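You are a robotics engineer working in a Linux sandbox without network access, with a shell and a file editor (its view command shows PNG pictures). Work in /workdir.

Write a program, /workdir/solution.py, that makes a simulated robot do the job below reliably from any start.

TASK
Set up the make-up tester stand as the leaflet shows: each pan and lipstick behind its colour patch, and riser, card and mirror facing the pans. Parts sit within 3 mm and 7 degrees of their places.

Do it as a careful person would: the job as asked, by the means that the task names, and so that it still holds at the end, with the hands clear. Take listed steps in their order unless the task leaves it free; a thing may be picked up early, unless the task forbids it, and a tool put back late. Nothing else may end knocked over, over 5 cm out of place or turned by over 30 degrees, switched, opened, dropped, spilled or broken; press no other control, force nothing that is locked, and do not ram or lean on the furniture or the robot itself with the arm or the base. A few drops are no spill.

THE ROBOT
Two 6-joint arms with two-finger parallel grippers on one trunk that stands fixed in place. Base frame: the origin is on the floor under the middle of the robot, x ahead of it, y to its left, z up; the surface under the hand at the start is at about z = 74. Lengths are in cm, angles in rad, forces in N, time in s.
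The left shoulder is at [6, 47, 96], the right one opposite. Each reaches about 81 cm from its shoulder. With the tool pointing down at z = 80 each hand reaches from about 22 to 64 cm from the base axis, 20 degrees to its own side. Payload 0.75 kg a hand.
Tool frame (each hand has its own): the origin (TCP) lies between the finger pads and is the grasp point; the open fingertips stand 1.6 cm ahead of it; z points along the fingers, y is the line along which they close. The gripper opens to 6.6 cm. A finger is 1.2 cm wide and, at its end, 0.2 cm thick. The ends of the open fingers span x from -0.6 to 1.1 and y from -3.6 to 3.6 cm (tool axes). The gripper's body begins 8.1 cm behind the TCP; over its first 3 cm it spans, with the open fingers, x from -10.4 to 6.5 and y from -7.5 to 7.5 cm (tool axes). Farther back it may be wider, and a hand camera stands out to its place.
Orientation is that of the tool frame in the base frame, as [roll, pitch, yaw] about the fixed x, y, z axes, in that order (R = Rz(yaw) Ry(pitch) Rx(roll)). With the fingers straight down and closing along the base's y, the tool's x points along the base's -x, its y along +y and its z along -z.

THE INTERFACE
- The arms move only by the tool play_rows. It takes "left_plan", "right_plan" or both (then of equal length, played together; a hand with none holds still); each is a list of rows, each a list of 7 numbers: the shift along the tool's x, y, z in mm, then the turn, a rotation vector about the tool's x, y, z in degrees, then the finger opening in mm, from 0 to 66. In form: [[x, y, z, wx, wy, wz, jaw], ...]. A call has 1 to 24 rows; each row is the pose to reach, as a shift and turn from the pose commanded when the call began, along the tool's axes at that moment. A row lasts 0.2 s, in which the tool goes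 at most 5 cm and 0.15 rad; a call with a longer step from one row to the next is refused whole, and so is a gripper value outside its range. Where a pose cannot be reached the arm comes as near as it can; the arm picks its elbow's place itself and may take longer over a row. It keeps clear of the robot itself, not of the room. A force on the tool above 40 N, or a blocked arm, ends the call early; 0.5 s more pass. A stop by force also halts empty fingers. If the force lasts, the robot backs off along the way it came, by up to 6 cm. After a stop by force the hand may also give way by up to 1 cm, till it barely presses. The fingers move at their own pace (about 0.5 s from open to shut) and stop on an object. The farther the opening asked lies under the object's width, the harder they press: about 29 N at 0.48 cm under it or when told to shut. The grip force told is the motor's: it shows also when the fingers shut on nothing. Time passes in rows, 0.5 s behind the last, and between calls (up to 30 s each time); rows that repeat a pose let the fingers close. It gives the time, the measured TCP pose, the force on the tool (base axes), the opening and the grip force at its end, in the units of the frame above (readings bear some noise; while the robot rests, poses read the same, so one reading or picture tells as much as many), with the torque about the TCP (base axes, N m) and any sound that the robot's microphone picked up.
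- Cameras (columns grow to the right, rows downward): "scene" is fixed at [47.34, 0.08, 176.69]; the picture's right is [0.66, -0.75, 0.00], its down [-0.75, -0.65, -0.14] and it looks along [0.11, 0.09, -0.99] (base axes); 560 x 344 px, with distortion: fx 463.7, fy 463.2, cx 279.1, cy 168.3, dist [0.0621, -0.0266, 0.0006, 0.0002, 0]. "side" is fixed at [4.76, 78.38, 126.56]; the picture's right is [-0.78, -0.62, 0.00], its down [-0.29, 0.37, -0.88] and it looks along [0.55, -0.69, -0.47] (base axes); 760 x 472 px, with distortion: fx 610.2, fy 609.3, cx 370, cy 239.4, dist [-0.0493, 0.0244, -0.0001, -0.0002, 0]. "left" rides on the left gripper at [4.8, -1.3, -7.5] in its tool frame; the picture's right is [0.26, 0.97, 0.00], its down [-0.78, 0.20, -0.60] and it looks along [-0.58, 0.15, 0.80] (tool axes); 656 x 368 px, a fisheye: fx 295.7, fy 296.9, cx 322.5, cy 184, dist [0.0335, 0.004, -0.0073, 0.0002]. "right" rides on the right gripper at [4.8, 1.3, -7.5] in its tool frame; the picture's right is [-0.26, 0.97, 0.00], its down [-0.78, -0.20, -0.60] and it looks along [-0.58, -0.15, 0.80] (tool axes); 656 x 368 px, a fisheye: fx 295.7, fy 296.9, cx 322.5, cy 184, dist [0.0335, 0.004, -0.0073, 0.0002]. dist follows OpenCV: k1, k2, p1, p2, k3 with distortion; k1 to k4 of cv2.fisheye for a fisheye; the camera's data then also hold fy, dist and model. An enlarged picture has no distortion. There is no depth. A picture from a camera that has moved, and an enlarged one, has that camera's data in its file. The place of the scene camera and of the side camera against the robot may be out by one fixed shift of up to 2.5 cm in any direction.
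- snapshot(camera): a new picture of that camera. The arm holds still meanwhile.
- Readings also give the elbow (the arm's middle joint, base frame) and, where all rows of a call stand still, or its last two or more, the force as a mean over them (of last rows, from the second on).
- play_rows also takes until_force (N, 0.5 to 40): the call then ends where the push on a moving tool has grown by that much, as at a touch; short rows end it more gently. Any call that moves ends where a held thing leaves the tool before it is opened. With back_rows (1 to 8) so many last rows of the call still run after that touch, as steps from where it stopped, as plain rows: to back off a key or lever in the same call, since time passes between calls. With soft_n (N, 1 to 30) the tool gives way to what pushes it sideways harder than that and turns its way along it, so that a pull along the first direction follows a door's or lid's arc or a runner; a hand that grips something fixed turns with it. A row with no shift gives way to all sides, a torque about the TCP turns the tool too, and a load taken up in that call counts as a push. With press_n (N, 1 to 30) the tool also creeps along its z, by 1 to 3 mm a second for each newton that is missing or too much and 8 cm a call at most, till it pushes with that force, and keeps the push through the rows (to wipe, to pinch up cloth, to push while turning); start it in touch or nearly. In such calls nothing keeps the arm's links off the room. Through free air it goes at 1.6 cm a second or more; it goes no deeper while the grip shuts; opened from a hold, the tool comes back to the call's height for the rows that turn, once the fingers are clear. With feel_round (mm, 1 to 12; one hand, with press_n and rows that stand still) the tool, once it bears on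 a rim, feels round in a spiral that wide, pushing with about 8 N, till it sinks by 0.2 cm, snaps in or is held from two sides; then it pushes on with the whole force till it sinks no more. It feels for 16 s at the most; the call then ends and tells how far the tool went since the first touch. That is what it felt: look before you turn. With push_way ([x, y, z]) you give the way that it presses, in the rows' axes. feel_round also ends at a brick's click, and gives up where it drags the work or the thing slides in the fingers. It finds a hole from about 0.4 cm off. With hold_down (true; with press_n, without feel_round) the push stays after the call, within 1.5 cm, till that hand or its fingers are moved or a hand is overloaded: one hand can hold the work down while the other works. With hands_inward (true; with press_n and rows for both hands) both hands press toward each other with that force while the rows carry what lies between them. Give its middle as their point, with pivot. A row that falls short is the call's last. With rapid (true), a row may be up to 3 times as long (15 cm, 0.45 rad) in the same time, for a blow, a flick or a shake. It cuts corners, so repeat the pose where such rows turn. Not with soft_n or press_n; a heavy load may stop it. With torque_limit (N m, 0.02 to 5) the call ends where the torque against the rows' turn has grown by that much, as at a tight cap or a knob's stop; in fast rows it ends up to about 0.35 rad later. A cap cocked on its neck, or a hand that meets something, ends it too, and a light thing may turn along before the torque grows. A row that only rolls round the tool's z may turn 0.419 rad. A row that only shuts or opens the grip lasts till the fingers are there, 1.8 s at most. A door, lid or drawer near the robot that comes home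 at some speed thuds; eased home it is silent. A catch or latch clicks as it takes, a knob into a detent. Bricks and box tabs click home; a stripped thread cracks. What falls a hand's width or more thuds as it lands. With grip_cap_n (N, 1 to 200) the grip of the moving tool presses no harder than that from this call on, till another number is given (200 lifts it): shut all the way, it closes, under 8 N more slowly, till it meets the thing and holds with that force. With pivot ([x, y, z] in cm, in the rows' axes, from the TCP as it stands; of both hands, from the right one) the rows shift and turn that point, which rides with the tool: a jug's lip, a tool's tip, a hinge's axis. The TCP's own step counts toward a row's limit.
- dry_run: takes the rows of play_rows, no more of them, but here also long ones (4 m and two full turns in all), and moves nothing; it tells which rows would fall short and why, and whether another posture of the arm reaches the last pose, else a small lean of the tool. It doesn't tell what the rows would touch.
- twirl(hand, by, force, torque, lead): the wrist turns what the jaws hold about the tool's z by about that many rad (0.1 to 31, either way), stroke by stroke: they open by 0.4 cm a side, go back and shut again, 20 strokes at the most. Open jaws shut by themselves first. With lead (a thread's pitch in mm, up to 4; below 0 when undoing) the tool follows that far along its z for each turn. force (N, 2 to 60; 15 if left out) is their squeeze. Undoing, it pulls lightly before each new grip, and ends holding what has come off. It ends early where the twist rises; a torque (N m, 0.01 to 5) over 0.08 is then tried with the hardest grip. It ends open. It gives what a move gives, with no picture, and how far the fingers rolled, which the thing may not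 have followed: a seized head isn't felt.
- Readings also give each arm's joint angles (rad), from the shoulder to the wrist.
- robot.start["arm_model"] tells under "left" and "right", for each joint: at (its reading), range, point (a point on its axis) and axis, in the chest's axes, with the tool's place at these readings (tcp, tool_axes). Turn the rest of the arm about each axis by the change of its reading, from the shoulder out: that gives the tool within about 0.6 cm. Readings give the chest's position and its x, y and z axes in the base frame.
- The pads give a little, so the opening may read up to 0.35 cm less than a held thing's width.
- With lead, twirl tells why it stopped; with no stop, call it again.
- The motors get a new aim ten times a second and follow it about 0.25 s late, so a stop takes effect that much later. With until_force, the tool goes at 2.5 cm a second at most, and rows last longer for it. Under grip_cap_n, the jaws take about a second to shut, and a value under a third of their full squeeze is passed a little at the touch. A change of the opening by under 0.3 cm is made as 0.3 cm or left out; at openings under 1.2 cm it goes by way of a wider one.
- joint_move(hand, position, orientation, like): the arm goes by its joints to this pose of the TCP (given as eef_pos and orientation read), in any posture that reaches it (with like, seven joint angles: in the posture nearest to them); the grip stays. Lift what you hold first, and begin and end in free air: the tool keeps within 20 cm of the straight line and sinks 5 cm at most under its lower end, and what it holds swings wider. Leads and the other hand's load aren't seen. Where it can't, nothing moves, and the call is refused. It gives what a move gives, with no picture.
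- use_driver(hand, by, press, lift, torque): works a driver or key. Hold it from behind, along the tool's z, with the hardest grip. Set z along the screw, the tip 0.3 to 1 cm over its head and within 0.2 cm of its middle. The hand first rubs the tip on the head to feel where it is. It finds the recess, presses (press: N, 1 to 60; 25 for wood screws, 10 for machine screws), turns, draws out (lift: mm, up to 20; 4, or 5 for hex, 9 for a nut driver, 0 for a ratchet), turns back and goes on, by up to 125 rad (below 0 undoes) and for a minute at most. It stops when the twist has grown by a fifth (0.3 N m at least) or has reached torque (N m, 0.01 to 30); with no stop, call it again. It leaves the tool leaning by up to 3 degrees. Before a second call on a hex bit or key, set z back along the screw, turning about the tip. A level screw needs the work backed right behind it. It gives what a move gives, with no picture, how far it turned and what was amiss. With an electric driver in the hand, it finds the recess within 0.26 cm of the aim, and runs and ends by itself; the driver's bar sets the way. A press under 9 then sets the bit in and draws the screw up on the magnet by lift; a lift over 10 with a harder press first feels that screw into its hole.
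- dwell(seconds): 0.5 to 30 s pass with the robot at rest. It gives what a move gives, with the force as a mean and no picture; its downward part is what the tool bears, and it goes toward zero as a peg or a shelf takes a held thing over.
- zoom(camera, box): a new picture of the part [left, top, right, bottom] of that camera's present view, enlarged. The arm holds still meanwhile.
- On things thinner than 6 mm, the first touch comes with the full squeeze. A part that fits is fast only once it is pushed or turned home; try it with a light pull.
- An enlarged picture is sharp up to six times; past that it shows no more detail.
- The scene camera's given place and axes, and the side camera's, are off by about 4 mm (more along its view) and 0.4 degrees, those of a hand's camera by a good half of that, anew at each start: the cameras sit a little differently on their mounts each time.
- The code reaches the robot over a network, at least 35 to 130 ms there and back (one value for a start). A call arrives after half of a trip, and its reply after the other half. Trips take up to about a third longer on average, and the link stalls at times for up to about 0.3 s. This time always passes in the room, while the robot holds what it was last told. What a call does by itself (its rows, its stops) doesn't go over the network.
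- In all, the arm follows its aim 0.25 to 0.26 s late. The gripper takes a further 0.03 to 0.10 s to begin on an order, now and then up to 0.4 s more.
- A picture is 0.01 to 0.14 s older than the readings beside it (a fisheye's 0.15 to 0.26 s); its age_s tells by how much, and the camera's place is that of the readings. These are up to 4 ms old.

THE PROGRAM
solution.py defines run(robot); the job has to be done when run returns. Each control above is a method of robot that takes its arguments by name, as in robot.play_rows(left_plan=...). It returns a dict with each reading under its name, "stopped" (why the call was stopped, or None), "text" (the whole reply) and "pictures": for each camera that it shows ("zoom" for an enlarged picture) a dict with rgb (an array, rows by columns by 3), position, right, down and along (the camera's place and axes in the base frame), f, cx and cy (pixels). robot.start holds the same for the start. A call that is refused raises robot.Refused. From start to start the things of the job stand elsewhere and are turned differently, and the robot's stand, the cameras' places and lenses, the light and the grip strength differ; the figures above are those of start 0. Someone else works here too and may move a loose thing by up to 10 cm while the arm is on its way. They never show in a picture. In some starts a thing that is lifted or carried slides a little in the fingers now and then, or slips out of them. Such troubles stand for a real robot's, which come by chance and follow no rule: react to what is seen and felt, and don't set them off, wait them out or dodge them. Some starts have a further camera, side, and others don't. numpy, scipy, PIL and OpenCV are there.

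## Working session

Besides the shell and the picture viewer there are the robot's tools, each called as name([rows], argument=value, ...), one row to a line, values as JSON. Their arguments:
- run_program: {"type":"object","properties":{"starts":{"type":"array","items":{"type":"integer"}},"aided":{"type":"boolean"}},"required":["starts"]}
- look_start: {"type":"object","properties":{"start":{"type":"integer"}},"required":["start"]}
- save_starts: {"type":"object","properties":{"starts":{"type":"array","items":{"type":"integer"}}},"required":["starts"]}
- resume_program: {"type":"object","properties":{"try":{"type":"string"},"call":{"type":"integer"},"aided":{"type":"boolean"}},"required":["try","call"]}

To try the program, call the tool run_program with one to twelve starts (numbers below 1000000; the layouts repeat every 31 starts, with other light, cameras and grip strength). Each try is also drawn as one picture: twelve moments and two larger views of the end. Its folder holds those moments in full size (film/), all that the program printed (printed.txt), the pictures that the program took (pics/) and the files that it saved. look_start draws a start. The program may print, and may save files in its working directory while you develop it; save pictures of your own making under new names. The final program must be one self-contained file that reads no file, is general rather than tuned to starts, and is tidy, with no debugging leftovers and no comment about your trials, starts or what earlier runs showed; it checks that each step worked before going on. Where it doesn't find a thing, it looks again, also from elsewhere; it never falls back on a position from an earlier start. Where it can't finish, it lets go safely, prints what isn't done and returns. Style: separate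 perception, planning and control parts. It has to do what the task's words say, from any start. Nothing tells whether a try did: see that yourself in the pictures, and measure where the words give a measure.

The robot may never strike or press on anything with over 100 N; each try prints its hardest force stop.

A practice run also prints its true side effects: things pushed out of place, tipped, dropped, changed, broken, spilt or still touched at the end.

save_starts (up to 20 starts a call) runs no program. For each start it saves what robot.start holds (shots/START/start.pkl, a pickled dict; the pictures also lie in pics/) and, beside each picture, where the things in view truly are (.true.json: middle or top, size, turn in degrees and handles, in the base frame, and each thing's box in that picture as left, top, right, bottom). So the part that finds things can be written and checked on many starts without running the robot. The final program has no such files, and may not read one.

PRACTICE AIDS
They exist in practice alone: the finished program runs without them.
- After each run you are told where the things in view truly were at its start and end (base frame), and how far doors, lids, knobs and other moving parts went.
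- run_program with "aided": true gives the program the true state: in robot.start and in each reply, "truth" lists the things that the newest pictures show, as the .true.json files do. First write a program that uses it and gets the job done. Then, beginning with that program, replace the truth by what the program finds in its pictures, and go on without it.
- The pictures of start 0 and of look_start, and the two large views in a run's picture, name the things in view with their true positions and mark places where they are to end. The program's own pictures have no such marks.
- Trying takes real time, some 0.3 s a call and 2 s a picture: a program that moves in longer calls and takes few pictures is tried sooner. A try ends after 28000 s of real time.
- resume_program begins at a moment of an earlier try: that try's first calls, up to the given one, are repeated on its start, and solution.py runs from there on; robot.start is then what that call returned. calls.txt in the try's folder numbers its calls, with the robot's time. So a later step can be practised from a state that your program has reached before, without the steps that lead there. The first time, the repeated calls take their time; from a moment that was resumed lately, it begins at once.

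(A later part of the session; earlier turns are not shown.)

```bash
cd /workdir && cat src/p38_look.py src/p50_planning.py
```

```text
def mount_from_fingers(picture, told_tool, opening):
    """The pose of a hand's camera in the axes of its fingers, from their outline in its picture."""
    view = View(picture)
    view.pose = inverse(told_tool) @ view.pose
    fit_shapes([view], [Fit(finger_shape(opening), np.eye(4))], camera_spread=spread(0.2, 0.2, 0.3, 0.2, 0.2, 0.2),
               searches=(16, 10, 6, 3, 3))
    return view.pose


def riders_of(arm):
    """The arm's hand and load in the axes of its camera."""
    to_camera = inverse(arm.pose @ arm.mount)
    return [(shape, to_camera @ pose) for shape, pose in arm.bodies()]


def camera_play(arm):
    return moved_spread(arm.calibration.spread(), inverse(arm.mount))


def in_sight(view, thing):
    points = carry(inverse(view.pose) @ thing.pose, thing.shape.fillers)
    return (view.shows(view.lens(points)) & (points[:, 2] > 1)).any()


def anchor(view, arm, scene):
    """Finds the base in the arm's view and calibrates the arm on it; if the arm is calibrated, the base may have been moved."""
    base = scene.base
    fit = search(view, scene, base, riders_of(arm), camera_play(arm))
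    if fit is None:
        return False
    if base.pose is None or arm.anchored and length(six_of(inverse(base.pose) @ fit.pose) * (1, 1, 1, 20, 20, 20)) > 3.5:
        scene.settle(base, fit.pose)
    elif arm.anchored:
        arm.calibration.distrust()
    elif abs(wrapped(yaw_of(fit.pose) - yaw_of(base.pose))) > 90:
        base.put(base.pose @ turned('z', 180))
    arm.anchored = True
    arm.calibration.learn_pose(base.pose @ inverse(fit.pose) @ view.pose @ inverse(arm.mount))
    view.pose = arm.pose @ arm.mount
    return True


def bears_on_base(fits, scene):
    return scene.base in fits and fits[scene.base].seen > 150


def locked(fits, scene):
    """Whether the base, with all that sits in it, shows where the fits have it."""
    return scene.base in fits and pooled([fit for thing, fit in fits.items() if thing.root is scene.base]).share > 0.48


def align(view, arm, scene, others=(), searches=NEAR):
    """Brings the arm's calibration and all standing things in its view up to date; gives the fit of each."""
    fits = {}
    for thing in scene.standing():
        if any(in_sight(view, one) for one in (thing, *scene.load(thing))):
            fits[thing] = Fit(thing.shape, thing.expected, thing.spread, fits.get(thing.parent))
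    steps, covariance = fit_shapes([view], list(fits.values()), [TABLE, *others], riders_of(arm), camera_play(arm), searches)
    found = view.pose
    if any(fit.good for fit in fits.values()) and (not bears_on_base(fits, scene) or locked(fits, scene)):
        arm.calibration.learn(steps, covariance, found @ inverse(arm.mount))
    view.pose = arm.pose @ arm.mount
    for thing, fit in fits.items():
        if thing is not scene.base and any(fits[one].good for one in (thing, *scene.load(thing)) if one in fits):
            thing.put(thing.parent.pose @ inverse(fit.carrier.pose) @ fit.pose if thing.parent
                      else levelled(view.pose @ inverse(found) @ fit.pose, fit.pose), thing.parent)
            thing.doubt = min(thing.doubt, 0.3)
    return fits


def review(view, scene, fits, riders):
    """Gives up the loose things that the view does not bear out, and seeks anew those whose load it does not show."""
    for thing, fit in fits.items():
        if thing in scene.standing() and thing.parent is None and thing is not scene.base \
                and view.resolves(fit.pose[:3, 3], thing.shape.radius):
            load = [fits[one] for one in scene.load(thing) if one in fits]
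            whole = pooled([fit, *load])
            if fit.in_view and (fit.convincing or whole.convincing):
                thing.credit += thing.credit < 3
            elif fit.in_view and max(fit.share, whole.share) < (0.45 if thing.credit else 0.7):
                thing.credit -= 1
            if thing.credit < 0 or fit.in_view and fit.gone and not whole.good:
                thing.lose()
            elif load and pooled(load).in_view and pooled(load).gone and (again := search(view, scene, thing, riders)):
                scene.settle(thing, again.pose)


def check_fronts(view, scene, things, others):
    """Gathers evidence on which way the things face that look alike from both sides but for their print."""
    for thing in things:
        if thing.shape.marks and thing in scene.standing() and not thing.done:
            around = [*scene.bodies([thing]), *others]
            thing.front_evidence += (print_match(view, thing.shape, thing.pose, around)
                                     - print_match(view, thing.shape, thing.pose @ turned('z', 180), around))
            if thing.front_evidence < -0.2:
                thing.offset, thing.front_evidence = thing.offset @ turned('z', 180), -thing.front_evidence


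def fit_part(views, part, play, others, enough=0.42):
    """Finds a part that may be off by play, given in its own axes, in views whose poses are known.

    Where not enough of its outline shows there, it is sought farther off.
    """
    def tried(columns):
        for start in (0, *np.kron(np.eye(columns.shape[1]), [[3.5], [-3.5]])):
            fit = Fit(part.shape, part.pose, columns)
            fit_shapes(views, [fit], [TABLE, *others], searches=searches, start=start)
            yield fit
            if fit.share > max(enough, 0.85 - 0.5 * fit.fill):
                return

    searches = (22, 12, 6, 3, 3) if part.shape.radius < 8 else (40, 22, 12, 6, 3, 3)
    fits = list(tried(play))
    if max(fit.share for fit in fits) < 0.42:
        fits += [fit for fit in tried(3 * play) if fit.convincing]
    fit = max(fits, key=lambda one: merit(one) + 0.1 * (one is fits[0]))
    if fit.good:
        part.put(fit.pose, part.parent)
    return fit


def check_seat(views, scene, part, others):
    """Judges from these views whether a part that was let go at its place sits there; if not, it counts as not done."""
    if not (part.done and views):
        return
    part.doubt, others = 0.1, [*scene.bodies([part]), *others]
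    seated = Fit(part.shape, part.expected, part.spread)
    fit_shapes(views, [seated], [TABLE, *others], searches=(6, 4, 3))
    part.put(seated.pose, part.parent)
    free = fit_part(views, part, spread(0.15, 0.15, 0.2, 3, 3, 3 * (part.period > 45)), others)
    miss = inverse(part.seated.pose) @ free.pose
    print('   left', part.name, miss[:3, 3].round(2), np.degrees(vector_of(miss)).round(1), f'{free.share:.2f} {free.fill:.2f} / {seated.share:.2f} {seated.fill:.2f}')  # dev
    astray = length(miss[:2, 3]) > 0.45 or miss[2, 3] > 0.35 or length(vector_of(miss)) > math.radians(9)
    if seated.gone and seated.in_view and not free.good:
        part.lose()
    elif astray and free.convincing and (free.share > seated.share + 0.15 or seated.share > 0.75):
        part.seated = None
    elif astray:
        part.put(seated.pose, part.parent)


def play_in_fingers(part):
    """How far a held part may have slid since it was last seen, in its own axes."""
    return moved_spread(spread(0.2, 0.04, 0.2, 0.7, 3, 0.7), inverse(part.offset) @ shifted(*FINGERTIP))


# ---------------------------------------------------------------------------
# Planning
# ---------------------------------------------------------------------------

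STANDOFF, HOVER, RELEASE_ROOM = 6.0, 2.0, 0.7
MEETING_AT = (40, 0, 99)
BLOCKED = 100.0


def room_bodies(scene, without=()):
    """All that stands in the way. Parts at their places count as upright, since they give way within their play."""
    wall = [] if scene.leaflet.pose is None else [(WALL, scene.leaflet.pose)]
    return [TABLE, TRUNK, *wall, *((thing.shape, thing.seated.pose if thing.done else thing.pose) for thing in scene.standing(without))]


class Obstacles:
    """Bodies to keep clear of."""

    def __init__(self, bodies):
        self.bodies = bodies
        self.middles = np.array([carry(pose, shape.middle) for shape, pose in bodies])
        self.radii = np.array([shape.radius for shape, _ in bodies])

    def crowding(self, shape, pose, least, ample):
        """A cost for each body that comes nearer to the shape than ample; BLOCKED if nearer than least."""
        near = length(self.middles - carry(pose, shape.middle)) < self.radii + shape.radius + ample
        gaps = np.array([gap_between(shape, pose, *self.bodies[index], ample) for index in np.flatnonzero(near)])
        return (((ample - gaps) / (ample - least)) ** 2 + BLOCKED * (gaps < least)).sum()

    def hand_cost(self, arm, tool, opening, finger_room=(0.02, 0.7)):
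        return (self.crowding(finger_shape(round(opening, 1)), tool, *finger_room)
                + self.crowding(palm_shape(arm.chain.side), tool, 0.4, 2.5))

    def arm_cost(self, arm, joints, opening, finger_room=(0.02, 0.7)):
        forearm, tool = arm.calibration.frames(joints)
        return self.hand_cost(arm, tool, opening, finger_room) + self.crowding(FOREARM, forearm, 1, 3)


def strain(arm, tools):
    """A cost of coming near the joints' limits at these poses of the tool; BLOCKED if one is out of reach."""
    room = math.inf
    for tool in tools:
        room = min(room, arm.chain.room(arm.calibration.solve(tool)))
        if room < 0:
            return BLOCKED
    return 8 * max(0.35 - room, 0) ** 2


class Stop:
    """An arm picks a part up from a seat, or sets it down there."""

    def __init__(self, arm, grasp, seat, picking, obstacles):
        self.arm, self.grasp, self.seat, self.obstacles = arm, grasp, seat, obstacles
        self.opening = grasp.opening if picking else grasp.width + RELEASE_ROOM
        entry, holding = (seat.pose @ grasp.entry, seat.turned(grasp.tipping)) if picking else (seat.pose @ grasp.pose, seat)
        self.tools = [entry, holding.raised(seat.depth + HOVER) @ grasp.pose, entry @ shifted(z=-STANDOFF)]
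        self.strain = strain(arm, self.tools) + seat.slant / 4

    def cost(self):
        cost = self.strain
        for tool, opening, weight in zip(self.tools, (self.opening, self.grasp.width, self.opening), (1, 0.5, 0.5)):
            if cost < BLOCKED:
                crowding = self.obstacles.arm_cost(self.arm, self.arm.calibration.solve(tool), opening)
                cost += crowding if crowding >= BLOCKED else weight * crowding
        return cost


@dataclass
class Hold:
    """An arm holds the part already."""
    arm: object
    grasp: Grasp
    strain = cost = 0.0

    @classmethod
    def of(cls, arm):
        return cls(arm, Grasp(inverse(arm.load.offset), arm.grasp.width, 0))


def stops(hands, part, seat, picking, obstacles):
    """For each (arm, grasp) of hands that reaches the seat, its stops: one for each way in which the part may lie there."""
    seats = [seat.turned(turn) for turn in part.turns]
    if not picking:
        seats = [one.slanted(slant) for one in seats for slant in part.slants]
    every = {hand: [Stop(*hand, one, picking, obstacles) for one in seats] for hand in hands}
    return {hand: near for hand, options in every.items() if (near := [stop for stop in options if stop.strain < BLOCKED])}


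def cheapest(options, trials=60):
    """The cost and the steps of the cheapest of options, which lists (fixed cost, steps); BLOCKED and None if none is free."""
    best, best_cost = None, BLOCKED
    for bound, fixed, steps in sorted(((fixed + sum(step.strain for step in steps), fixed, steps)
                                       for fixed, steps in options), key=lambda entry: entry[0]):
        trials -= best is not None
        if bound >= best_cost or trials < 0:
            break
        cost = fixed
        for step in steps:
            cost += step.cost if cost < best_cost else 0
        if cost < best_cost:
            best, best_cost = steps, cost
    return best_cost, best


def direct_leg(picks, places, trials=60):
    """The best pick and place with the same arm and grasp."""
    return cheapest([(grasp.cost, (pick, place)) for arm, grasp in picks
                     for pick in picks[arm, grasp] for place in places.get((arm, grasp), ())], trials)


def free_stops(options, count=50):
    """The best free stop of each arm and grasp, for the cheapest of them."""
    best = (cheapest([(0, (stop,)) for stop in some], 2)[1] for some in options.values())
    return sorted((steps[0] for steps in best if steps), key=lambda stop: stop.cost + stop.grasp.cost)[:count]


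def free_spots(scene, obstacles, cost):
    """The places on the table with room for a part, the cheapest first."""
    table = ConvexHull(np.vstack(list(scene.trodden.values()))).equations
    spots = [spot for spot in np.mgrid[24:84:2.5, -36:60:2.5].reshape(2, -1).T if (table[:, :2] @ spot + table[:, 2]).max() < -1.5]
    return (spot for spot in sorted(spots, key=cost) if obstacles.crowding(SPOT, standing(*spot, 0), 0.1, 0.2) == 0)


def table_leg(scene, part, picks, places, obstacles):
    """The best pick and place that leave the part on the table where it can be taken straight to its place."""
    def remoteness(spot):
        return 0.1 * length(spot - part.pose[:2, 3]) + sum(
            min((max(length(spot - arm.chain.shoulder[:2]) - 50, 0) ** 2 / 20 for arm, _ in hands), default=0)
            for hands in (picks, places))

    best_cost, best, rest = BLOCKED, None, part.rests[0][0]
    rest = shifted(*-carry(rest, part.shape.middle)[:2]) @ rest
    for count, spot in enumerate(itertools.islice(free_spots(scene, obstacles, remoteness), 80)):
        for yaw in range(count * 20 % 45, 360 if part.stand else part.period, 45):
            seat = Seat(None, standing(*spot, yaw) @ rest)
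            if obstacles.crowding(part.shape, seat.raised(0.6), 0.3, 0.5) == 0:
                first, leg = direct_leg(picks, stops(picks, part, seat, False, obstacles), 5)
                second = direct_leg(stops(places, part, seat, True, obstacles), places, 5)[0] if leg else 0
                if first + second < best_cost:
                    best_cost, best = first + second, leg
        if best_cost < 1.5 + 0.5 * count:
            break
    return best_cost, best


def return_leg(scene, arm):
    """The stop at which the arm can put its load back into the stand that it came from; or None."""
    part, hold = arm.load, Hold.of(arm)
    if part.stand is None or part.stand.host.pose is None:
        return None
    places = stops([(arm, hold.grasp)], part, part.stand, False, Obstacles(room_bodies(scene, [part])))
    steps = direct_leg({(arm, hold.grasp): [hold]}, places)[1]
    return steps and steps[1]


def shedding(scene, arm):
    """A pose of the tool in which its load, as it hangs now, just touches a free spot of the table; or None."""
    part, obstacles = arm.load, Obstacles(room_bodies(scene))
    x, y, _ = carry(part.pose, part.shape.middle)
    drop = TABLE_Z + 0.1 - carry(part.pose, part.shape.points)[:, 2].min()
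    for spot in free_spots(scene, obstacles, lambda spot: length(spot - (x, y))):
        tool = shifted(*spot - (x, y), drop) @ arm.pose
        if strain(arm, [tool, shifted(z=HOVER) @ tool]) + obstacles.hand_cost(arm, tool, arm.grasp.width + RELEASE_ROOM) \
                + obstacles.crowding(part.shape, tool @ part.offset, 0.05, 0.1) < BLOCKED:
            return tool
    return None


class Meeting:
    """The arm of one stop hands a part over to that of another, which takes it turned about its axis by turn."""
    strain = 0.0

    def __init__(self, give, take, turn, poses, strains):
        self.give, self.take, self.turn, self.poses, self.strains = give, take, turn, poses, strains
        self.pose = None

    def cost(self):
        give, take = self.give, self.take
        cost = 0
        for back, gape in ((0, 0), (0, 2), (STANDOFF / 2, 2)):
            for staying, moving, frame in ((give, take, self.turn), (take, give, inverse(self.turn))):
                hand = Obstacles([(shape, staying.grasp.pose)
                                  for shape in (finger_shape(round(staying.grasp.width, 1)), palm_shape(staying.arm.chain.side))])
                tool = frame @ moving.grasp.pose @ shifted(z=-back)
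                cost += hand.hand_cost(moving.arm, tool, moving.grasp.width + gape, (0.5, 2.5))
                if cost >= BLOCKED:
                    return cost
        costs = (self.strains(give.arm, give.grasp, 0) + self.strains(take.arm, take.grasp, round(yaw_of(self.turn)))
                 + [lean_of(pose) / 60 for pose in self.poses])
        self.pose = self.poses[np.argmin(costs)]
        return cost / 3 + costs.min()


def passing_leg(part, picks, places):
    """The best pick by one arm, place by the other and meeting of the two."""
    poses = [standing(*MEETING_AT[:2], yaw, MEETING_AT[2]) @ turned('x', nod) @ turned('y', sway) @ shifted(*-part.shape.middle)
             for yaw in range(0, 360, 30) for nod in (-35, 0, 35) for sway in (-35, 0, 35)]

    @functools.cache
    def strains(arm, grasp, yaw):
        tools = [pose @ turned('z', yaw) @ grasp.pose for pose in poses]
        return np.array([strain(arm, [tool, tool @ shifted(z=-STANDOFF - 2)]) + 0.1 * abs(arm.calibration.solve(tool)[3])
                         for tool in tools])

    return cheapest([(sum(stop.grasp.cost + stop.cost - stop.strain for stop in (give, take)),
                      (give, take, Meeting(give, take, turn, poses, strains)))
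                     for give, take in itertools.product(free_stops(picks), free_stops(places))
                     if give.arm is not take.arm for turn in part.turns[::2]], 150)


def hands_for(part, arms):
    return [(arm, grasp) for arm in arms for grasp in part.grasps if (arm, grasp) not in part.failed]


def clearing_leg(scene, part, arms):
    """If a neighbour leaves no room to pick the part up: that neighbour, and the steps that put it aside on the table."""
    def is_free(without):
        return bool(free_stops(stops(hands_for(part, arms), part, part.seat, True, Obstacles(room_bodies(scene, without)))))

    loose = [other for other in scene.parts if other in scene.standing([part]) and other.rests and not other.done]
    for other in [] if is_free([part]) else sorted(loose, key=lambda other: length(other.place - part.place))[:3]:
        if is_free([part, other]):
            hands, obstacles = hands_for(other, arms), Obstacles(room_bodies(scene, [other]))
            picks, places = (stops(hands, other, seat, seat is not other.home, obstacles) for seat in (other.seat, other.home))
            return other, table_leg(scene, other, picks, places, obstacles)[1]
    return None, None


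def plan(scene, part, arms):
    """The next steps for a part: a pick or a hold, a place, and maybe a meeting between them. None if there is no way."""
    obstacles = Obstacles(room_bodies(scene, [part, *scene.load(part)]))
    hands = hands_for(part, arms)
    if part.parent in arms:
        hold = Hold.of(part.parent)
        picks = {(hold.arm, hold.grasp): [hold]}
        hands += list(picks) * ((hold.arm, hold.arm.grasp) not in part.failed)
    else:
        picks = stops(hands, part, part.seat, True, obstacles)
    cost, steps = direct_leg(picks, stops([hand for hand in hands if hand in picks], part, part.home, False, obstacles))
    if cost > 3.5:
        places = stops([(arm, grasp) for arm, grasp in hands if not grasp.lean], part, part.home, False, obstacles)
        other_cost, other = passing_leg(part, picks, places) if part.stand else table_leg(scene, part, picks, places, obstacles)
        if other_cost + 1.5 < cost:
            cost, steps = other_cost, other
    return cost, steps


def corner_first(stop):
    """How a card goes into its slot: the seat at which one corner dips in, well short of the slot's end,
    and the poses by which the card is then slid to that end and levelled."""
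    def way(side):
        tipped, end = turned_about((6 * side, 0, 0), 'y', 6 * side), seat.pose @ shifted(0.3 * side, 0, seat.depth - 0.65)
        return Seat(seat.host, seat.offset @ shifted(x=-side) @ tipped, seat.depth), [end @ tipped, end]

    def cost(side):
        tools = [way(side)[0].raised(height) @ grasp.pose for height in (0, HOVER)]
        return strain(stop.arm, tools) - 0.2 * side * carry(grasp.pose, FINGERTIP)[0]

    seat, grasp = stop.seat, stop.grasp
    return way(min((-1, 1), key=cost))


def route(arm, goal, obstacles):
    """Postures that lead from where the arm is to the joints goal, raised and drawn back as far as is needed."""
    def aside(joints, rise, back):
        tool = arm.calibration.frames(joints)[1]
        inward = unit((arm.chain.shoulder - tool[:3, 3]) * (1, 1, 0))
        return np.clip(arm.calibration.solve(shifted(*back * inward + (0, 0, rise)) @ tool), *arm.chain.limits.T)

    def cost_at(joints):
        cost = obstacles.arm_cost(arm, joints, arm.width if arm.load else max(arm.width, arm.jaw), (0.1, 1.5))
        if arm.load:
            cost += obstacles.crowding(arm.load.shape, arm.calibration.frames(joints)[1] @ arm.load.offset, 0.2, 1.8)
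        return cost

    best, best_cost = None, math.inf
    for rise, back in sorted(itertools.product((0, 3, 6, 10, 15, 21), (0, 5, 11)), key=sum):
        corners = [arm.joints, aside(arm.joints, rise, back), aside(goal, rise, back), goal] if rise + back else [arm.joints, goal]
        cost = 0.04 * (rise + back)
        for joints in (start + share * (end - start) for start, end in zip(corners, corners[1:])
                       for share in np.linspace(0, 1, int(arm.chain.travel(start, end) / 2.5) + 2)[1:]):
            cost += max(cost_at(joints) - 0.2, 0) if cost < best_cost else 0
        if cost < best_cost:
            best, best_cost = corners[1:], cost
    return best


def viewing(arm, target, distance, slant):
    """The tool's pose from which its camera sees the target, looking down at it by slant from the plumb line."""
    ahead = np.subtract(target, arm.chain.shoulder)
    sight = turned('z', math.degrees(math.atan2(ahead[1], ahead[0]))) @ turned('y', 180 - slant)
    return shifted(*target) @ sight @ shifted(z=-distance) @ turned('y', 12) @ shifted(*-arm.mount[:3, 3])


def watching(arm, eye, target):
    """The tool's pose with its camera at eye and the target in view."""
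    x, y, z = np.subtract(target, eye)
    sight = turned('z', math.degrees(math.atan2(y, x))) @ turned('y', math.degrees(math.atan2(math.hypot(x, y), z)))
    return shifted(*eye) @ sight @ turned('y', 15) @ shifted(*-arm.mount[:3, 3])


def fronting(arm, pose, obstacles):
    """A pose of the tool, well clear of all things, from which its camera has a full view of a card's face; or None."""
    sights = [carry(turned('z', 180 + aside * arm.chain.side) @ turned('y', -rise), (distance, 0, 0))
              for aside in range(10, 111, 10) for rise in (30, 40, 50) for distance in (28, 35, 42)]
    for sight in sorted(sights, key=lambda sight: length(sight) / 100 - abs(unit(sight) @ pose[:3, 1])):
        tool = watching(arm, pose[:3, 3] + sight, carry(pose, (0, 0, 3)))
        if tool[0, 3] > 24 and strain(arm, [tool]) < 0.5 \
                and obstacles.arm_cost(arm, arm.calibration.solve(tool), WIDEST, (5, 6)) < 0.1:
            return tool
    return None
```

```bash
cd /workdir && cat src/p70_job.py
```

```text
# ---------------------------------------------------------------------------
# The job
# ---------------------------------------------------------------------------

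# Places on the table to look at, each with the slant of the look.
LOOKOUTS = [(51, 36, 35), (48, -8, 36), (58, -14, 40), (40, 14, 40), (56, -22, 42), (42, 36, 35), (40, -6, 35),
            (60, 38, 35), (62, -4, 30), (50, -18, 20), (48, 44, 20), (52, 2, 20), (36, 28, 20), (64, -22, 25)]
ABOVE_MOUTH, ENTERED = 0.35, 0.29
ATTEMPTS, ROUNDS = 10, 3


class Job:
    def __init__(self, robot):
        self.robot, self.scene = robot, Scene()
        self.arms = [Arm(robot, name) for name in ('left', 'right')]

    @property
    def middle(self):
        """The base's place or, till that is known, the middle of the work area."""
        return (*WORK_AREA.mean(0)[:2], TABLE_Z) if self.scene.base.pose is None else self.scene.base.place

    def other(self, arm):
        return self.arms[arm is self.arms[0]]

    def nearest(self, part):
        return sorted(self.arms, key=lambda arm: length(part.place - arm.chain.shoulder))

    def obstacles(self, arm):
        return Obstacles(room_bodies(self.scene) + self.other(arm).bodies())

    def travel(self, arm, tool):
        goal = np.clip(arm.calibration.solve(tool), *arm.chain.limits.T)
        arm.sweep(route(arm, goal, self.obstacles(arm)))

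    def park(self, arm, facing=None):
        """Takes the arm aside, to where its camera can watch the base, or the face of a card at the pose facing."""
        tool = None if facing is None else fronting(arm, facing, self.obstacles(arm))
        if tool is None:
            tool = watching(arm, (31, -40 * arm.chain.side, 108), np.add(self.middle, (0, 0, 4)))
        if length(six_of(inverse(arm.pose) @ tool) * (1, 1, 1, 40, 40, 40)) > 4:
            self.travel(arm, tool)
        if facing is not None and arm.jaw < WIDEST:
            arm.set_jaw(WIDEST)

    def take_in(self, view, arm, searches):
        """Brings all that is known up to date with a view; gives the fit of each thing that was expected in it."""
        fits = align(view, arm, self.scene, self.other(arm).bodies(), searches)
        review(view, self.scene, fits, riders_of(arm))
        search_all(view, self.scene, riders_of(arm))
        return fits

    def look(self, arm, points=None, searches=NEAR):
        view = arm.view(points)
        return view, self.take_in(view, arm, searches)

    def look_at(self, arm, place, slant):
        """Goes to see a place on the table from some way off."""
        self.park(self.other(arm))
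        self.travel(arm, viewing(arm, (*place[:2], TABLE_Z), 36, slant))
        view, fits = self.look(arm, searches=FAR)
        found = [part for part in self.scene.parts if part.root not in fits or fits[part.root].good]
        check_fronts(view, self.scene, found, [*arm.bodies(), *self.other(arm).bodies()])
        return fits

    def look_on_base(self, arm, points=None):
        """A view that is calibrated on the base, as a list; it is empty if the base does not show."""
        known = self.scene.base.pose
        for again in (True, False):
            view, fits = self.look(arm, points, NEAR if points is None else (40, *FAR))
            if locked(fits, self.scene):
                return [view]
            if again and not anchor(view if points is None else arm.view(), arm, self.scene):
                arm.calibration.distrust()
            if self.scene.base.pose is not known:
                raise Trouble('the base has been moved')
        return []

    def look_twice(self, arm, part):
        """Views of a part on or over the base: from the hand that is at it and, enlarged, from the other one."""
        around = np.array(list(itertools.product((-7, 7), (-7, 7), (-3, 12 if part is self.scene.card else 7)))) + part.place
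        return self.look_on_base(arm) + self.look_on_base(self.other(arm), around)

    def look_at_load(self, arm, seat=None):
        """Finds the part in the arm's fingers; over the base, with the other hand's camera too."""
        part, over_base = arm.load, seat and seat.host and seat.host.root is self.scene.base
        views = self.look_twice(arm, part) if over_base else [self.look(arm)[0]]
        if not views:
            self.park(arm)
            self.find_base(self.other(arm))
            raise Trouble('the base did not show')
        part.put(centred(part.pose, arm.pose, arm.grasp), arm)
        return fit_part(views, part, play_in_fingers(part), [*self.scene.bodies(), *arm.bodies(loaded=False)])

    def survey(self):
        """Finds the base, calibrates both arms on it and finds all other things."""
        scene = self.scene
        for arm in self.arms:
            arm.sweep([arm.chain.solve(shifted(20, -58 * arm.chain.side, 102) @ turned('y', 180))])
        plain = self.robot.start['pictures']['scene']
        box = box_around(plain, carry(inverse(camera_pose(plain)), np.clip(WORK_AREA, (36, -10, 0), (74, 44, 200))))
        view = View(self.robot.zoom(camera='scene', box=box)['pictures']['zoom'])
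        play = moved_spread(spread(z=1.5, rx=0.3, ry=0.3), inverse(view.pose) @ shifted(*WORK_AREA.mean(0)))
        for thing in (scene.base, scene.leaflet):
            if fit := search(view, scene, thing, camera_spread=play if thing is scene.base else None):
                scene.settle(thing, fit.pose)
        for arm in self.arms:
            self.find_base(arm)
        self.find_missing()

    def find_base(self, arm):
        """Goes to see the whole base, from several places if need be, and calibrates the arm on it."""
        for slant in (22, 10, 35) if arm.name == 'left' else (48, 55, 42):
            self.travel(arm, viewing(arm, self.middle, 34, slant))
            view = arm.view()
            if anchor(view, arm, self.scene):
                self.take_in(view, arm, NEAR)
                self.park(arm)
                return
        raise Trouble('the base was not found')

    def find_missing(self):
        """Looks at one place of the table after the other till all things are found, first where some were lost."""
        scene = self.scene
        near = [(*thing.place[:2], slant) for slant in (35, 20) for thing in scene.missing if thing.place is not None]
        for x, y, slant in near + LOOKOUTS:
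            if all(thing.sought for thing in scene.missing):
                return
            self.look_at(self.arms[int(y < 5)], (x, y), slant)
        for thing in scene.missing:
            thing.sought = True
            for part in scene.load(thing):
                part.lose()

    def find_front(self, part):
        """Looks at a part with a print from several places till it is clear which way it faces."""
        for slant, arm in zip((42, 42, 30, 52), self.nearest(part) * 2):
            if part.shape.marks and part.pose is not None and part.front_evidence < 0.3:
                self.look_at(arm, part.place, slant)

    def locate(self, arm, part, doubt):
        """Looks at a part that the arm is about to take."""
        holder, known = part.parent if part.parent in self.arms else None, part.pose
        loose = part if part.root is self.scene.base else part.root
        loose.doubt = max(loose.doubt, doubt)
        view, fits = self.look(arm)
        others = [*self.scene.bodies([part]), *arm.bodies()]
        if holder:
            fits[part] = fit_part([view], part, spread(doubt, doubt, doubt, 1.5, 1.5, 1.5), [*others, *holder.bodies(loaded=False)])
        elif part.parent is None and part.pose is not None and part in fits and fits[part].share < 0.7 and part.period == 90:
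            fits[part] = fit_part([view], part, level_spread(part.pose, 0.15, 9), others, enough=0.7)
        if part not in fits or not fits[part].good or part.pose is None:
            if holder is None and part.pose is not None:
                loose.lose()
                search_all(view, self.scene, riders_of(arm))
            raise Trouble(f'the {part.name} is not where it was')
        if holder is None and length(vector_of(inverse(known) @ part.pose)) > 0.25:
            raise Trouble(f'the {part.name} is not turned as it was')

    def take(self, arm, part, grasp):
        """Goes to the part and shuts the fingers on it."""
        part.failed.add((arm, grasp))
        arm.jaw = min(grasp.opening + 1, WIDEST)
        for _ in range(3):
            self.travel(arm, part.pose @ grasp.entry @ shifted(z=-STANDOFF))
            self.locate(arm, part, 0.6)
            if length((inverse(arm.pose) @ part.pose @ grasp.entry)[:2, 3]) < 0.7:
                break
        try:
            arm.jaw = grasp.opening
            arm.home_in(part.pose @ grasp.entry @ shifted(z=-1.3 - 1.2 * bool(grasp.lean)), 0.3, 2)
            self.locate(arm, part, 0.3)
            arm.home_in(part.pose @ grasp.entry, 0.13, trust=0.8)
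            pose = part.pose @ grasp.tipping
            if grasp.lean:
                arm.straight(pose @ grasp.pose, 0.6, 0.8)
            arm.set_jaw(0)
            if abs(arm.width + 0.07 - grasp.width) > 0.12 + 0.1 * grasp.width:
                raise Trouble(f'the fingers missed the {part.name}')
        except Trouble:
            arm.let_go(grasp.opening)
            raise
        part.failed.remove((arm, grasp))
        part.put(centred(pose, arm.pose, grasp), arm)
        arm.load, arm.grasp = part, grasp

    def pick(self, part, stop):
        self.park(self.other(stop.arm))
        part.offset = stop.seat.offset
        self.take(stop.arm, part, stop.grasp)
        stop.arm.straight(Seat(None, part.pose, stop.seat.depth).raised(stop.seat.depth + HOVER) @ inverse(part.offset))

    def hand_over(self, part, meeting):
        giver, taker = meeting.give.arm, meeting.take.arm
        self.park(taker)
        self.travel(giver, meeting.pose @ inverse(part.offset))
        if part is self.scene.card:
            self.park(taker, part.pose)
            self.locate(taker, part, 0.8)
        else:
            self.look_at_load(giver)
        part.offset = part.offset @ meeting.turn
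        self.take(taker, part, meeting.take.grasp)
        giver.let_go(giver.grasp.width + 2, STANDOFF + 2)
        self.park(giver)

    def line_up(self, arm, part, seat):
        """Brings the held part just over the seat, in steps from above so that the joints keep their way."""
        for _ in range(3):
            for height in (1.1, 0.7, ABOVE_MOUTH)[not seat.depth:]:
                arm.straight(seat.raised(seat.depth + height) @ inverse(part.offset))
            if not seat.depth:
                return
            self.look_at_load(arm, seat)
            miss = inverse(seat.pose) @ part.pose
            print('   miss', miss[:3, 3].round(2), np.degrees(vector_of(miss)).round(1))  # dev
            if length(miss[:2, 3]) < 0.16 and length(vector_of(miss)) < 0.035:
                return
            arm.straight(seat.raised(seat.depth + 1.5) @ inverse(part.offset))

    def press(self, arm, part, seat, poses):
        """Leads the held part through these poses; gives how far it then is beside the seat and above it."""
        arm.glide([pose @ inverse(part.offset) for pose in poses], 0.3, trust=0)
        miss = (inverse(seat.pose) @ part.pose if seat.depth else part.pose - seat.pose)[:3, 3]
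        print('   sunk', (inverse(seat.pose) @ poses[-1])[:3, 3].round(2), miss.round(2))  # dev
        return miss[:2], miss[2]

    def enter(self, arm, part, seat, via):
        """Lowers the part by way of via into the seat's mouth; where it bears on the rim, slides it about with a light touch."""
        aside, entered = np.zeros(2), seat.raised(max(seat.depth - 0.55, -0.12))
        place, height = self.press(arm, part, seat, [*via, entered])
        toward = unit(carry(inverse(seat.pose), arm.chain.shoulder)[:2])
        for wanted in ([0.05 * toward, *(circle(0.2, 5) @ [toward, toward[::-1] * (-1, 1)])] if seat.depth else ()):
            if height < seat.depth - ENTERED:
                break
            aside = aside + wanted - place
            aside = wanted + (aside - wanted) / max(length(aside - wanted) / 0.3, 1)
            place, height = self.press(arm, part, seat, [entered @ shifted(*aside)])
        return place, height

    def insert(self, part, stop):
        """Lines the held part up with its seat and lowers it there. Tells whether it went in."""
        arm, seat = stop.arm, stop.seat
        mouth, via = corner_first(stop) if part is self.scene.card else (seat, [])
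        self.line_up(arm, part, mouth)
        place, height = self.enter(arm, part, mouth, [mouth.raised(seat.depth + 0.1)])
        if via and height < seat.depth - ENTERED:
            place, height = self.enter(arm, part, seat, [pose @ shifted(y=0.6 * place[1]) for pose in via])
        if seat.depth > 0.6 and height < seat.depth - ENTERED:
            place, height = self.press(arm, part, seat, [seat.raised(-0.15) @ shifted(*0.6 * place)])
        sunk = height < np.clip(0.45 * seat.depth, 0.25, 0.5) + seat.slant / 40
        return sunk and (not (part.stand and seat.depth) or self.is_in(arm, part, seat))

    def set_down(self, part, stop):
        """Brings the held part to the seat and lets go of it there."""
        arm, seat = stop.arm, stop.seat
        self.travel(arm, seat.raised(seat.depth + HOVER) @ inverse(part.offset))
        if part is self.scene.card:
            self.park(self.other(arm), seat.pose)
        self.look_at_load(arm, seat)
        slide = part.offset @ stop.grasp.pose
        if length(vector_of(slide)) > 0.15 or length(carry(slide, FINGERTIP) - FINGERTIP) > 0.6:
            raise Trouble(f'the {part.name} has slid in the fingers')
        try:
            for _ in range(4):
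                if self.insert(part, stop):
                    break
                arm.straight(shifted(z=seat.depth + 1.5 - (part.pose - seat.pose)[2, 3]) @ arm.pose)
                self.look_at_load(arm, seat)
            else:
                part.failed.add((arm, arm.grasp))
                raise Trouble(f'the {part.name} did not go in')
        except Trouble:
            if arm.load and part.pose[2, 3] < seat.pose[2, 3] + seat.depth + HOVER:
                arm.straight(shifted(z=seat.depth + HOVER) @ arm.pose)
            raise
        upright = min(part.turns, key=lambda turn: length(vector_of(inverse(part.home.pose @ turn) @ seat.pose)))
        part.seated = part.home.turned(upright) if seat.host is part.home.host else None
        part.put(seat.pose, seat.host)
        arm.let_go(stop.opening)
        if part.done:
            check_seat(self.look_twice(arm, part), self.scene, part, [*arm.bodies(), *self.other(arm).bodies()])

    def is_in(self, arm, part, seat):
        """Looks whether the held part is in its hole."""
        self.look_at_load(arm, seat)
        miss = inverse(seat.pose) @ part.pose
        print('   seen', miss[:3, 3].round(2), np.degrees(vector_of(miss)).round(1))  # dev
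        return miss[2, 3] < 0.5 * seat.depth and lean_of(miss) < 5

    def inspect(self):
        """Looks at the whole stand with both hands and checks every part on it."""
        base, views = self.scene.base, []
        for arm, slant in zip(self.arms, (25, 48)):
            self.park(self.other(arm))
            self.travel(arm, viewing(arm, base.place, 32, slant))
            views += self.look_on_base(arm, carry(base.pose, base.shape.points + (0, 0, 3)))
            self.park(arm)
        for part in self.scene.parts:
            check_seat(views, self.scene, part, [])

    def shed(self, arm):
        """Puts what the arm holds back into its stand or, failing that, down on the table."""
        part = arm.load
        with self.attempt():
            if part and (stop := return_leg(self.scene, arm)):
                self.set_down(part, stop)
        if arm.load is None:
            return
        tool = shedding(self.scene, arm)
        if tool is not None:
            self.travel(arm, shifted(z=HOVER) @ tool)
            arm.straight(tool, trust=0)
        part.lose()
        arm.let_go(arm.grasp.width + RELEASE_ROOM)

    def empty_hands(self, keep=None):
        for arm in self.arms:
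            if arm.load not in (None, keep):
                self.shed(arm)

    def next_leg(self, part):
        """What to move next for the sake of a part, which may be a neighbour in its way, and the steps of that."""
        cost, steps = plan(self.scene, part, self.arms)
        print(part.name, 'cost', round(cost, 2), steps and [(s.arm.name, round(180 - lean_of(s.grasp.pose)), s.grasp.lean, s.grasp.width) for s in steps[:2]], steps and (len(steps), steps[1].seat.slant))  # dev
        if steps:
            return part, steps
        if part.parent not in self.arms:
            neighbour, steps = clearing_leg(self.scene, part, self.arms)
            if steps:
                return neighbour, steps
            self.look_at(self.nearest(part)[0], part.place, 35)
        elif not part.failed:
            self.shed(part.parent)
        part.failed.clear()
        raise Trouble(f'no way was found for the {part.name}')

    def advance(self, part):
        """Takes a part to its place, or a stage nearer to it."""
        self.empty_hands(keep=part)
        self.find_missing()
        if part.parent not in self.arms and part.pose is not None:
            self.find_front(part)
        if part.pose is None or part.home.host.pose is None:
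            raise Trouble(f'the {part.name} or its place was not found')
        moved, steps = self.next_leg(part)
        if isinstance(steps[0], Stop):
            self.pick(moved, steps[0])
        for meeting in steps[2:]:
            self.hand_over(moved, meeting)
        self.set_down(moved, steps[1])

    def install(self, part):
        """Tries several times to get a part to its place."""
        part.root.sought = False
        for _ in range(ATTEMPTS):
            if part.done or part.home.host in self.scene.parts and not part.home.host.done:
                return
            with self.attempt():
                self.advance(part)

    @contextlib.contextmanager
    def attempt(self):
        """Reports a step that does not work out, and goes on after it."""
        try:
            yield
        except (Trouble, self.robot.Refused) as trouble:
            print(f'Trouble: {trouble}.')

    def assemble(self):
        """Goes through the leaflet, and again for what is not in place after that."""
        for _ in range(ROUNDS):
            with self.attempt():
                if not all(arm.anchored for arm in self.arms):
                    self.survey()
                for part in self.scene.parts:
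                    self.install(part)
                self.empty_hands()
                self.inspect()
                if all(part.done for part in self.scene.parts):
                    return
        for arm in self.arms:
            with self.attempt():
                self.shed(arm)
                self.park(arm)


def centred(pose, tool, grasp):
    """Where a part at pose comes to lie when the fingers shut on it: their faces bring its own in line."""
    held = inverse(tool) @ pose
    meant = inverse(grasp.pose)
    point = carry(grasp.pose, FINGERTIP)
    error = vector_of(held[:3, :3] @ meant[:3, :3].T) * (0, 1, 0)
    rotation = rotation_of(error) @ meant[:3, :3]
    return tool @ rigid(rotation, carry(held, point) * (1, 0, 1) - rotation @ point)


def run(robot):
    job = Job(robot)
    job.assemble()
    undone = [part.name for part in job.scene.parts if not part.done]
    print(f"Not in place: {', '.join(undone)}." if undone else 'All parts are in place.')
```

```bash
cd /workdir && cat src/p60_control.py; cat tmp/full.py; cat tmp/dev.py; ls runs/028_start82 | head -20; cat runs/028_start82/printed.txt | tail -30
```

```text
# ---------------------------------------------------------------------------
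# Control
# ---------------------------------------------------------------------------

WIDE_BOX = [100, 0, 550, 200]
STILL = 0.0005


class Trouble(Exception):
    """A step did not work out."""


def eased(count):
    share = np.arange(1, count + 1) / count
    return share - 0.6 * np.sin(2 * np.pi * share) / (2 * np.pi)


class Arm:
    """One arm with its hand and camera. aim is the posture whose pose was commanded last."""

    def __init__(self, robot, name):
        self.robot, self.name = robot, name
        self.chain = Chain(robot.start['arm_model'][name], robot.start['chest position'])
        self.read(robot.start)
        self.calibration, self.band = Calibration(self.chain, self.joints), DeadBand(self.chain)
        self.aim, self.ways, self.jaw = self.joints, np.zeros(6), WIDEST
        self.load, self.grasp, self.anchored = None, None, False
        self.mount = mount_from_fingers(self.zoom(WIDE_BOX), self.chain.tool(self.joints), round(self.width, 1))

    def read(self, reply):
        """Takes the joints from the readings, refined by the finer reading of the tool's place."""
        joints = np.array(reply[f'{self.name}_joint angles'])[JOINTS]
        slope = self.chain.jacobian(joints)[:3]
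        miss = carry(inverse(self.chain.tool(joints)), reply[f'{self.name}_eef_pos'])
        self.joints = joints + np.linalg.solve(slope.T @ slope + 400 * np.eye(6), slope.T @ miss)
        self.width = reply[f'{self.name}_gripper_width']

    @property
    def pose(self):
        return self.calibration.frames(self.joints)[1]

    def bodies(self, loaded=True):
        """The forearm, the hand and, if loaded, what it holds."""
        forearm, tool = self.calibration.frames(self.joints)
        fingers = finger_shape(round(self.grasp.width if self.load else self.width, 1))
        bodies = [(FOREARM, forearm), (palm_shape(self.chain.side), tool), (fingers, tool)]
        return [*bodies, (self.load.shape, self.load.pose)] if self.load and loaded else bodies

    def zoom(self, box):
        return self.robot.zoom(camera=self.name, box=box)['pictures']['zoom']

    def view(self, points=None):
        """A new view from the hand's camera: a wide one, or one of these points."""
        self.calibration.move_to(self.joints)
        camera = self.pose @ self.mount
        plain = self.robot.start['pictures'][self.name]
        view = View(self.zoom(WIDE_BOX if points is None else box_around(plain, carry(inverse(camera), points))))
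        view.pose = camera
        return view

    def play(self, aims, **options):
        """Commands these postures in turn."""
        postures, last = [], self.aim
        for aim in aims:
            step = six_of(inverse(self.chain.tool(last)) @ self.chain.tool(aim))
            postures += list(np.linspace(last, aim, int(max(length(step[:3]) / 4.3, length(step[3:]) / 0.13)) + 2)[1:])
            last = aim
        for first in range(0, len(postures), 24):
            batch, back = postures[first:first + 24], inverse(self.chain.tool(self.aim))
            steps = [six_of(back @ self.chain.tool(aim)) for aim in batch]
            rows = [np.r_[10 * step[:3], np.degrees(step[3:]), 10 * self.jaw].round(4).tolist() for step in steps]
            reply = self.robot.play_rows(**{f'{self.name}_plan': rows}, **options)
            self.read(reply)
            self.aim = batch[-1]
            if reply['stopped']:
                self.aim, self.ways = self.joints, np.zeros(6)
                self.band.blur(2)
            if self.load and self.jaw == 0 and self.width < 0.4 * self.grasp.width:
                part = self.load
                part.lose()
                self.let_go(self.grasp.opening)
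                raise Trouble(f'the {part.name} slipped out of the fingers')
            if reply['stopped']:
                raise Trouble(f"the {self.name} arm was stopped: {reply['stopped']}")

    def follow(self, path, trust=2.5):
        """Leads the joints along a path of postures and tells whether the tool ended within trust of its goal.

        Such a miss is put down to the joints, and learnt from; a greater one means that the hand bears on something.
        """
        start, last, ways, aims = self.joints, self.joints, np.zeros(6), []
        for posture in path:
            moving = np.abs(posture - last) > STILL
            ways = np.where(moving, np.sign(posture - last), ways)
            if not aims and (ways != self.ways).any():
                aims.append(last + self.band.lead(last, 0.9 * ways))
            last = np.where(moving, posture, last)
            aims.append(last + self.band.lead(last, ways))
        self.ways = ways
        self.band.blur(length(last - start))
        self.play(aims + aims[-1:])
        free = length((self.chain.tool(last) - self.chain.tool(self.joints))[:3, 3]) < trust
        if free:
            self.band.learn(self.joints, ways, last - self.joints)
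        return free

    def sweep(self, corners):
        """Goes through these postures at an even pace, starting and ending gently."""
        corners = np.array([self.joints, *corners])
        marks = np.cumsum([0, *(self.chain.travel(*pair) + 1e-3 for pair in zip(corners, corners[1:]))])
        at = marks[-1] * eased(int(marks[-1] / 2.5) + 3)
        self.follow(np.column_stack([np.interp(at, marks, column) for column in corners.T]))

    def glide(self, poses, pace=1.2, trust=2.0):
        """Takes the tool through these poses in straight lines, by about pace a row."""
        path = []
        for start, end in zip([self.pose, *poses], poses):
            step = six_of(inverse(start) @ end)
            count = int((length(step[:3]) + 12 * length(step[3:])) / pace) + 2
            path += [self.calibration.solve(between(start, end, share)) for share in eased(count)]
        return self.follow(path, trust)

    def straight(self, pose, pace=1.2, trust=2.0):
        return self.glide([pose], pace, trust)

    def home_in(self, pose, within, tries=3, trust=2.0):
        """Takes the tool to pose and corrects till the readings have it within this distance, on the level."""
        for _ in range(tries):
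            if not self.straight(pose, trust=trust):
                raise Trouble(f'the {self.name} hand met something')
            if length((carry(self.pose, FINGERTIP) - carry(pose, FINGERTIP)) * (1, 1, 0.4)) < within:
                break

    def set_jaw(self, opening, **options):
        self.jaw = min(opening, WIDEST)
        self.play([self.aim] * 3, **options)

    def let_go(self, opening, back=STANDOFF):
        """Opens the fingers and draws them back."""
        self.load = None
        self.set_jaw(opening)
        self.straight(self.pose @ shifted(z=-back))


import sys; sys.path.insert(0,'/workdir/tmp')
from dev import *
import traceback
def run(robot):
    out=sys.stdout; sys.stdout=open('log.txt','w',buffering=1); t0=time.time()
    robot=Spy(robot); hook(robot)
    try: sol.run(robot)
    except Exception: traceback.print_exc(file=sys.stdout)
    sys.stdout.close(); sys.stdout=out
    L=open('log.txt').read().splitlines()
    print(f'{robot.n} calls {time.time()-t0:.0f}s cpu {time.process_time():.0f}',{k:round(v) for k,v in TIMES.items()},' | '.join([l.strip()[:90] for l in L if l.startswith('Trouble')][:8]+L[-1:]))
from dbg import *
import sol,time,os
NAMES={'base':'white tester base','riser':'black lipstick riser','big brush':'big blusher brush','slim brush':'slim eyeshadow brush'}
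def tname(n): return NAMES.get(n) or n.replace('rose','pink').replace(' pan',' eyeshadow pan').replace(' lipstick',' tester lipstick')
def short(n): return n.replace(' lipstick','L').replace(' pan','P')
TIMES={}
class Spy:
    def __init__(s,robot,n=0): s.r=robot; s.start=robot.start; s.Refused=robot.Refused; s.n=n
    def __getstate__(s): return {'n':s.n,'start':s.start}
    def __setstate__(s,d): s.__dict__.update(d)
    def __getattr__(s,k):
        if k.startswith('__') or k=='r': raise AttributeError(k)
        f=getattr(s.r,k)
        def g(**a):
            s.n+=1; t=time.time(); r=f(**a); TIMES[k]=TIMES.get(k,0)+time.time()-t; TIMES['n'+k]=TIMES.get('n'+k,0)+1
            if k=='zoom': s.pic=dict(r['pictures']['zoom'])
            elif r['stopped']: print('  STOPPED',s.n,r['stopped'],'|',repr(r['text'][-200:]))
            return r
        return g
def dump(name,obj):
    with open(name,'ab') as f: pickle.dump(obj,f)
def load(name):
    out=[]
    with open(name,'rb') as f:
        while True:
            try: out.append(pickle.load(f))
            except EOFError: return out
def hook(spy,save=True):
    old=sol.align; oldp=sol.fit_part; olds=sol.search_all; oldv=sol.View.__init__; oldi=sol.Job.install
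    def init(self,p):
        oldv(self,p); self.n=spy.n
        Image.fromarray(p['rgb']).save(f'r{spy.n:04d}.png',compress_level=1); dump('cams.pkl',(spy.n,{k:v for k,v in p.items() if k!='rgb'}))
    sol.View.__init__=init
    def show(view,bodies,others,tag):
        if save and tag=='s': Image.fromarray(overlay(view,bodies,[TABLE,*others])).save(f'o{view.n:04d}{tag}.jpg',quality=88)
    def align(view,arm,scene,others=(),*a,**k):
        before=arm.pose; t=time.time()
        fits=old(view,arm,scene,others,*a,**k)
        d=six_of(inverse(before)@arm.pose)
        print(f'  look {view.n} {arm.name[0]} {length(d[:3]):.2f}cm {np.degrees(length(d[3:])):.1f}d',' '.join(f"{short(t.name)}:{f.share:.1f}/{f.fill:.1f}/{f.seen}" for t,f in fits.items() if f.seen>=30 and (not f.good or t is scene.base)),f'{time.time()-t:.1f}s')
        dump('looks.pkl',dict(n=view.n,riders=[p for s,p in arm.bodies()],arm=arm.name,cam=view.pose,tool=arm.pose,width=arm.width,load=arm.load and (arm.load.name,arm.load.pose),fits={t.name:(f.pose,f.seen,f.share,f.fill) for t,f in fits.items()}))
        show(view,[(t.shape,f.pose) for t,f in fits.items()],[*arm.bodies(),*others],'')
        return fits
    def fit_part(views,part,play,others,**k):
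        before=part.pose; f=oldp(views,part,play,others,**k); d=six_of(inverse(before)@f.pose)
        print(f'  part {[v.n for v in views]} {f.share:.2f}/{f.fill:.2f}/{f.seen}',d[:3].round(2),np.degrees(d[3:]).round(1))
        dump('looks.pkl',dict(part=part.name,ns=[v.n for v in views],pose=f.pose,before=before))
        for v in views: show(v,[(part.shape,f.pose)],others,'p')
        return f
    def search_all(view,scene,riders=()):
        if not scene.missing: return
        t=time.time(); m=scene.missing; olds(view,scene,riders); new=[x for x in m if x.pose is not None]
        print('  found',view.n,' '.join(f'{short(x.name)}({x.pose[0,3]:.1f},{x.pose[1,3]:.1f},{yaw_of(x.pose):.0f})' for x in new),f'{time.time()-t:.1f}s')
        show(view,scene.bodies(),[(s,view.pose@p) for s,p in riders],'s')
    def install(job,part):
        if not part.done:
            print('==',part.name,'call',spy.n,flush=True); pickle.dump(job,open(f'job{spy.n}.pkl','wb'))
        return oldi(job,part)
    oldf=sol.Arm.follow
    def follow(arm,path,trust=2.5):
        rec=dict(n=spy.n+1,arm=arm.name,start=arm.joints,goal=np.array(path[-1]),before=arm.ways,free=trust>0,trust=trust,sag=arm.band.sag.copy(),rows=len(path),load=arm.load and arm.load.name,slack=arm.band.slack.copy())
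        ok=oldf(arm,path,trust); rec.update(aim=arm.aim,ok=ok,end=arm.joints,ways=arm.ways,state=arm.calibration.state.copy(),width=arm.width); dump('moves.pkl',rec); return ok
    sol.Arm.follow=follow
    sol.align=align; sol.fit_part=fit_part; sol.search_all=search_all; sol.Job.install=install
def resumed(robot,path):
    job=pickle.load(open(path,'rb')); spy=job.robot; spy.r=robot; spy.Refused=robot.Refused; hook(spy); return job
calls.txt
cams.pkl
film
film.png
job111.pkl
job133.pkl
job153.pkl
job16.pkl
job181.pkl
job210.pkl
job270.pkl
job327.pkl
job367.pkl
job38.pkl
job391.pkl
job422.pkl
job444.pkl
job450.pkl
job470.pkl
job60.pkl
476 calls 2175s cpu 556 {'zoom': 336, 'nzoom': 174, 'play_rows': 907, 'nplay_rows': 302} Trouble: the riser slipped out of the fingers. | Trouble: the riser is not where it was. | Trouble: the riser is not where it was. | Trouble: the riser is not where it was. | Trouble: the riser is not where it was. | Trouble: the riser is not where it was. | Trouble: the riser is not where it was. | Trouble: the riser is not where it was. | Not in place: riser, purple lipstick, orange lipstick, rose lipstick, red lipstick.
```

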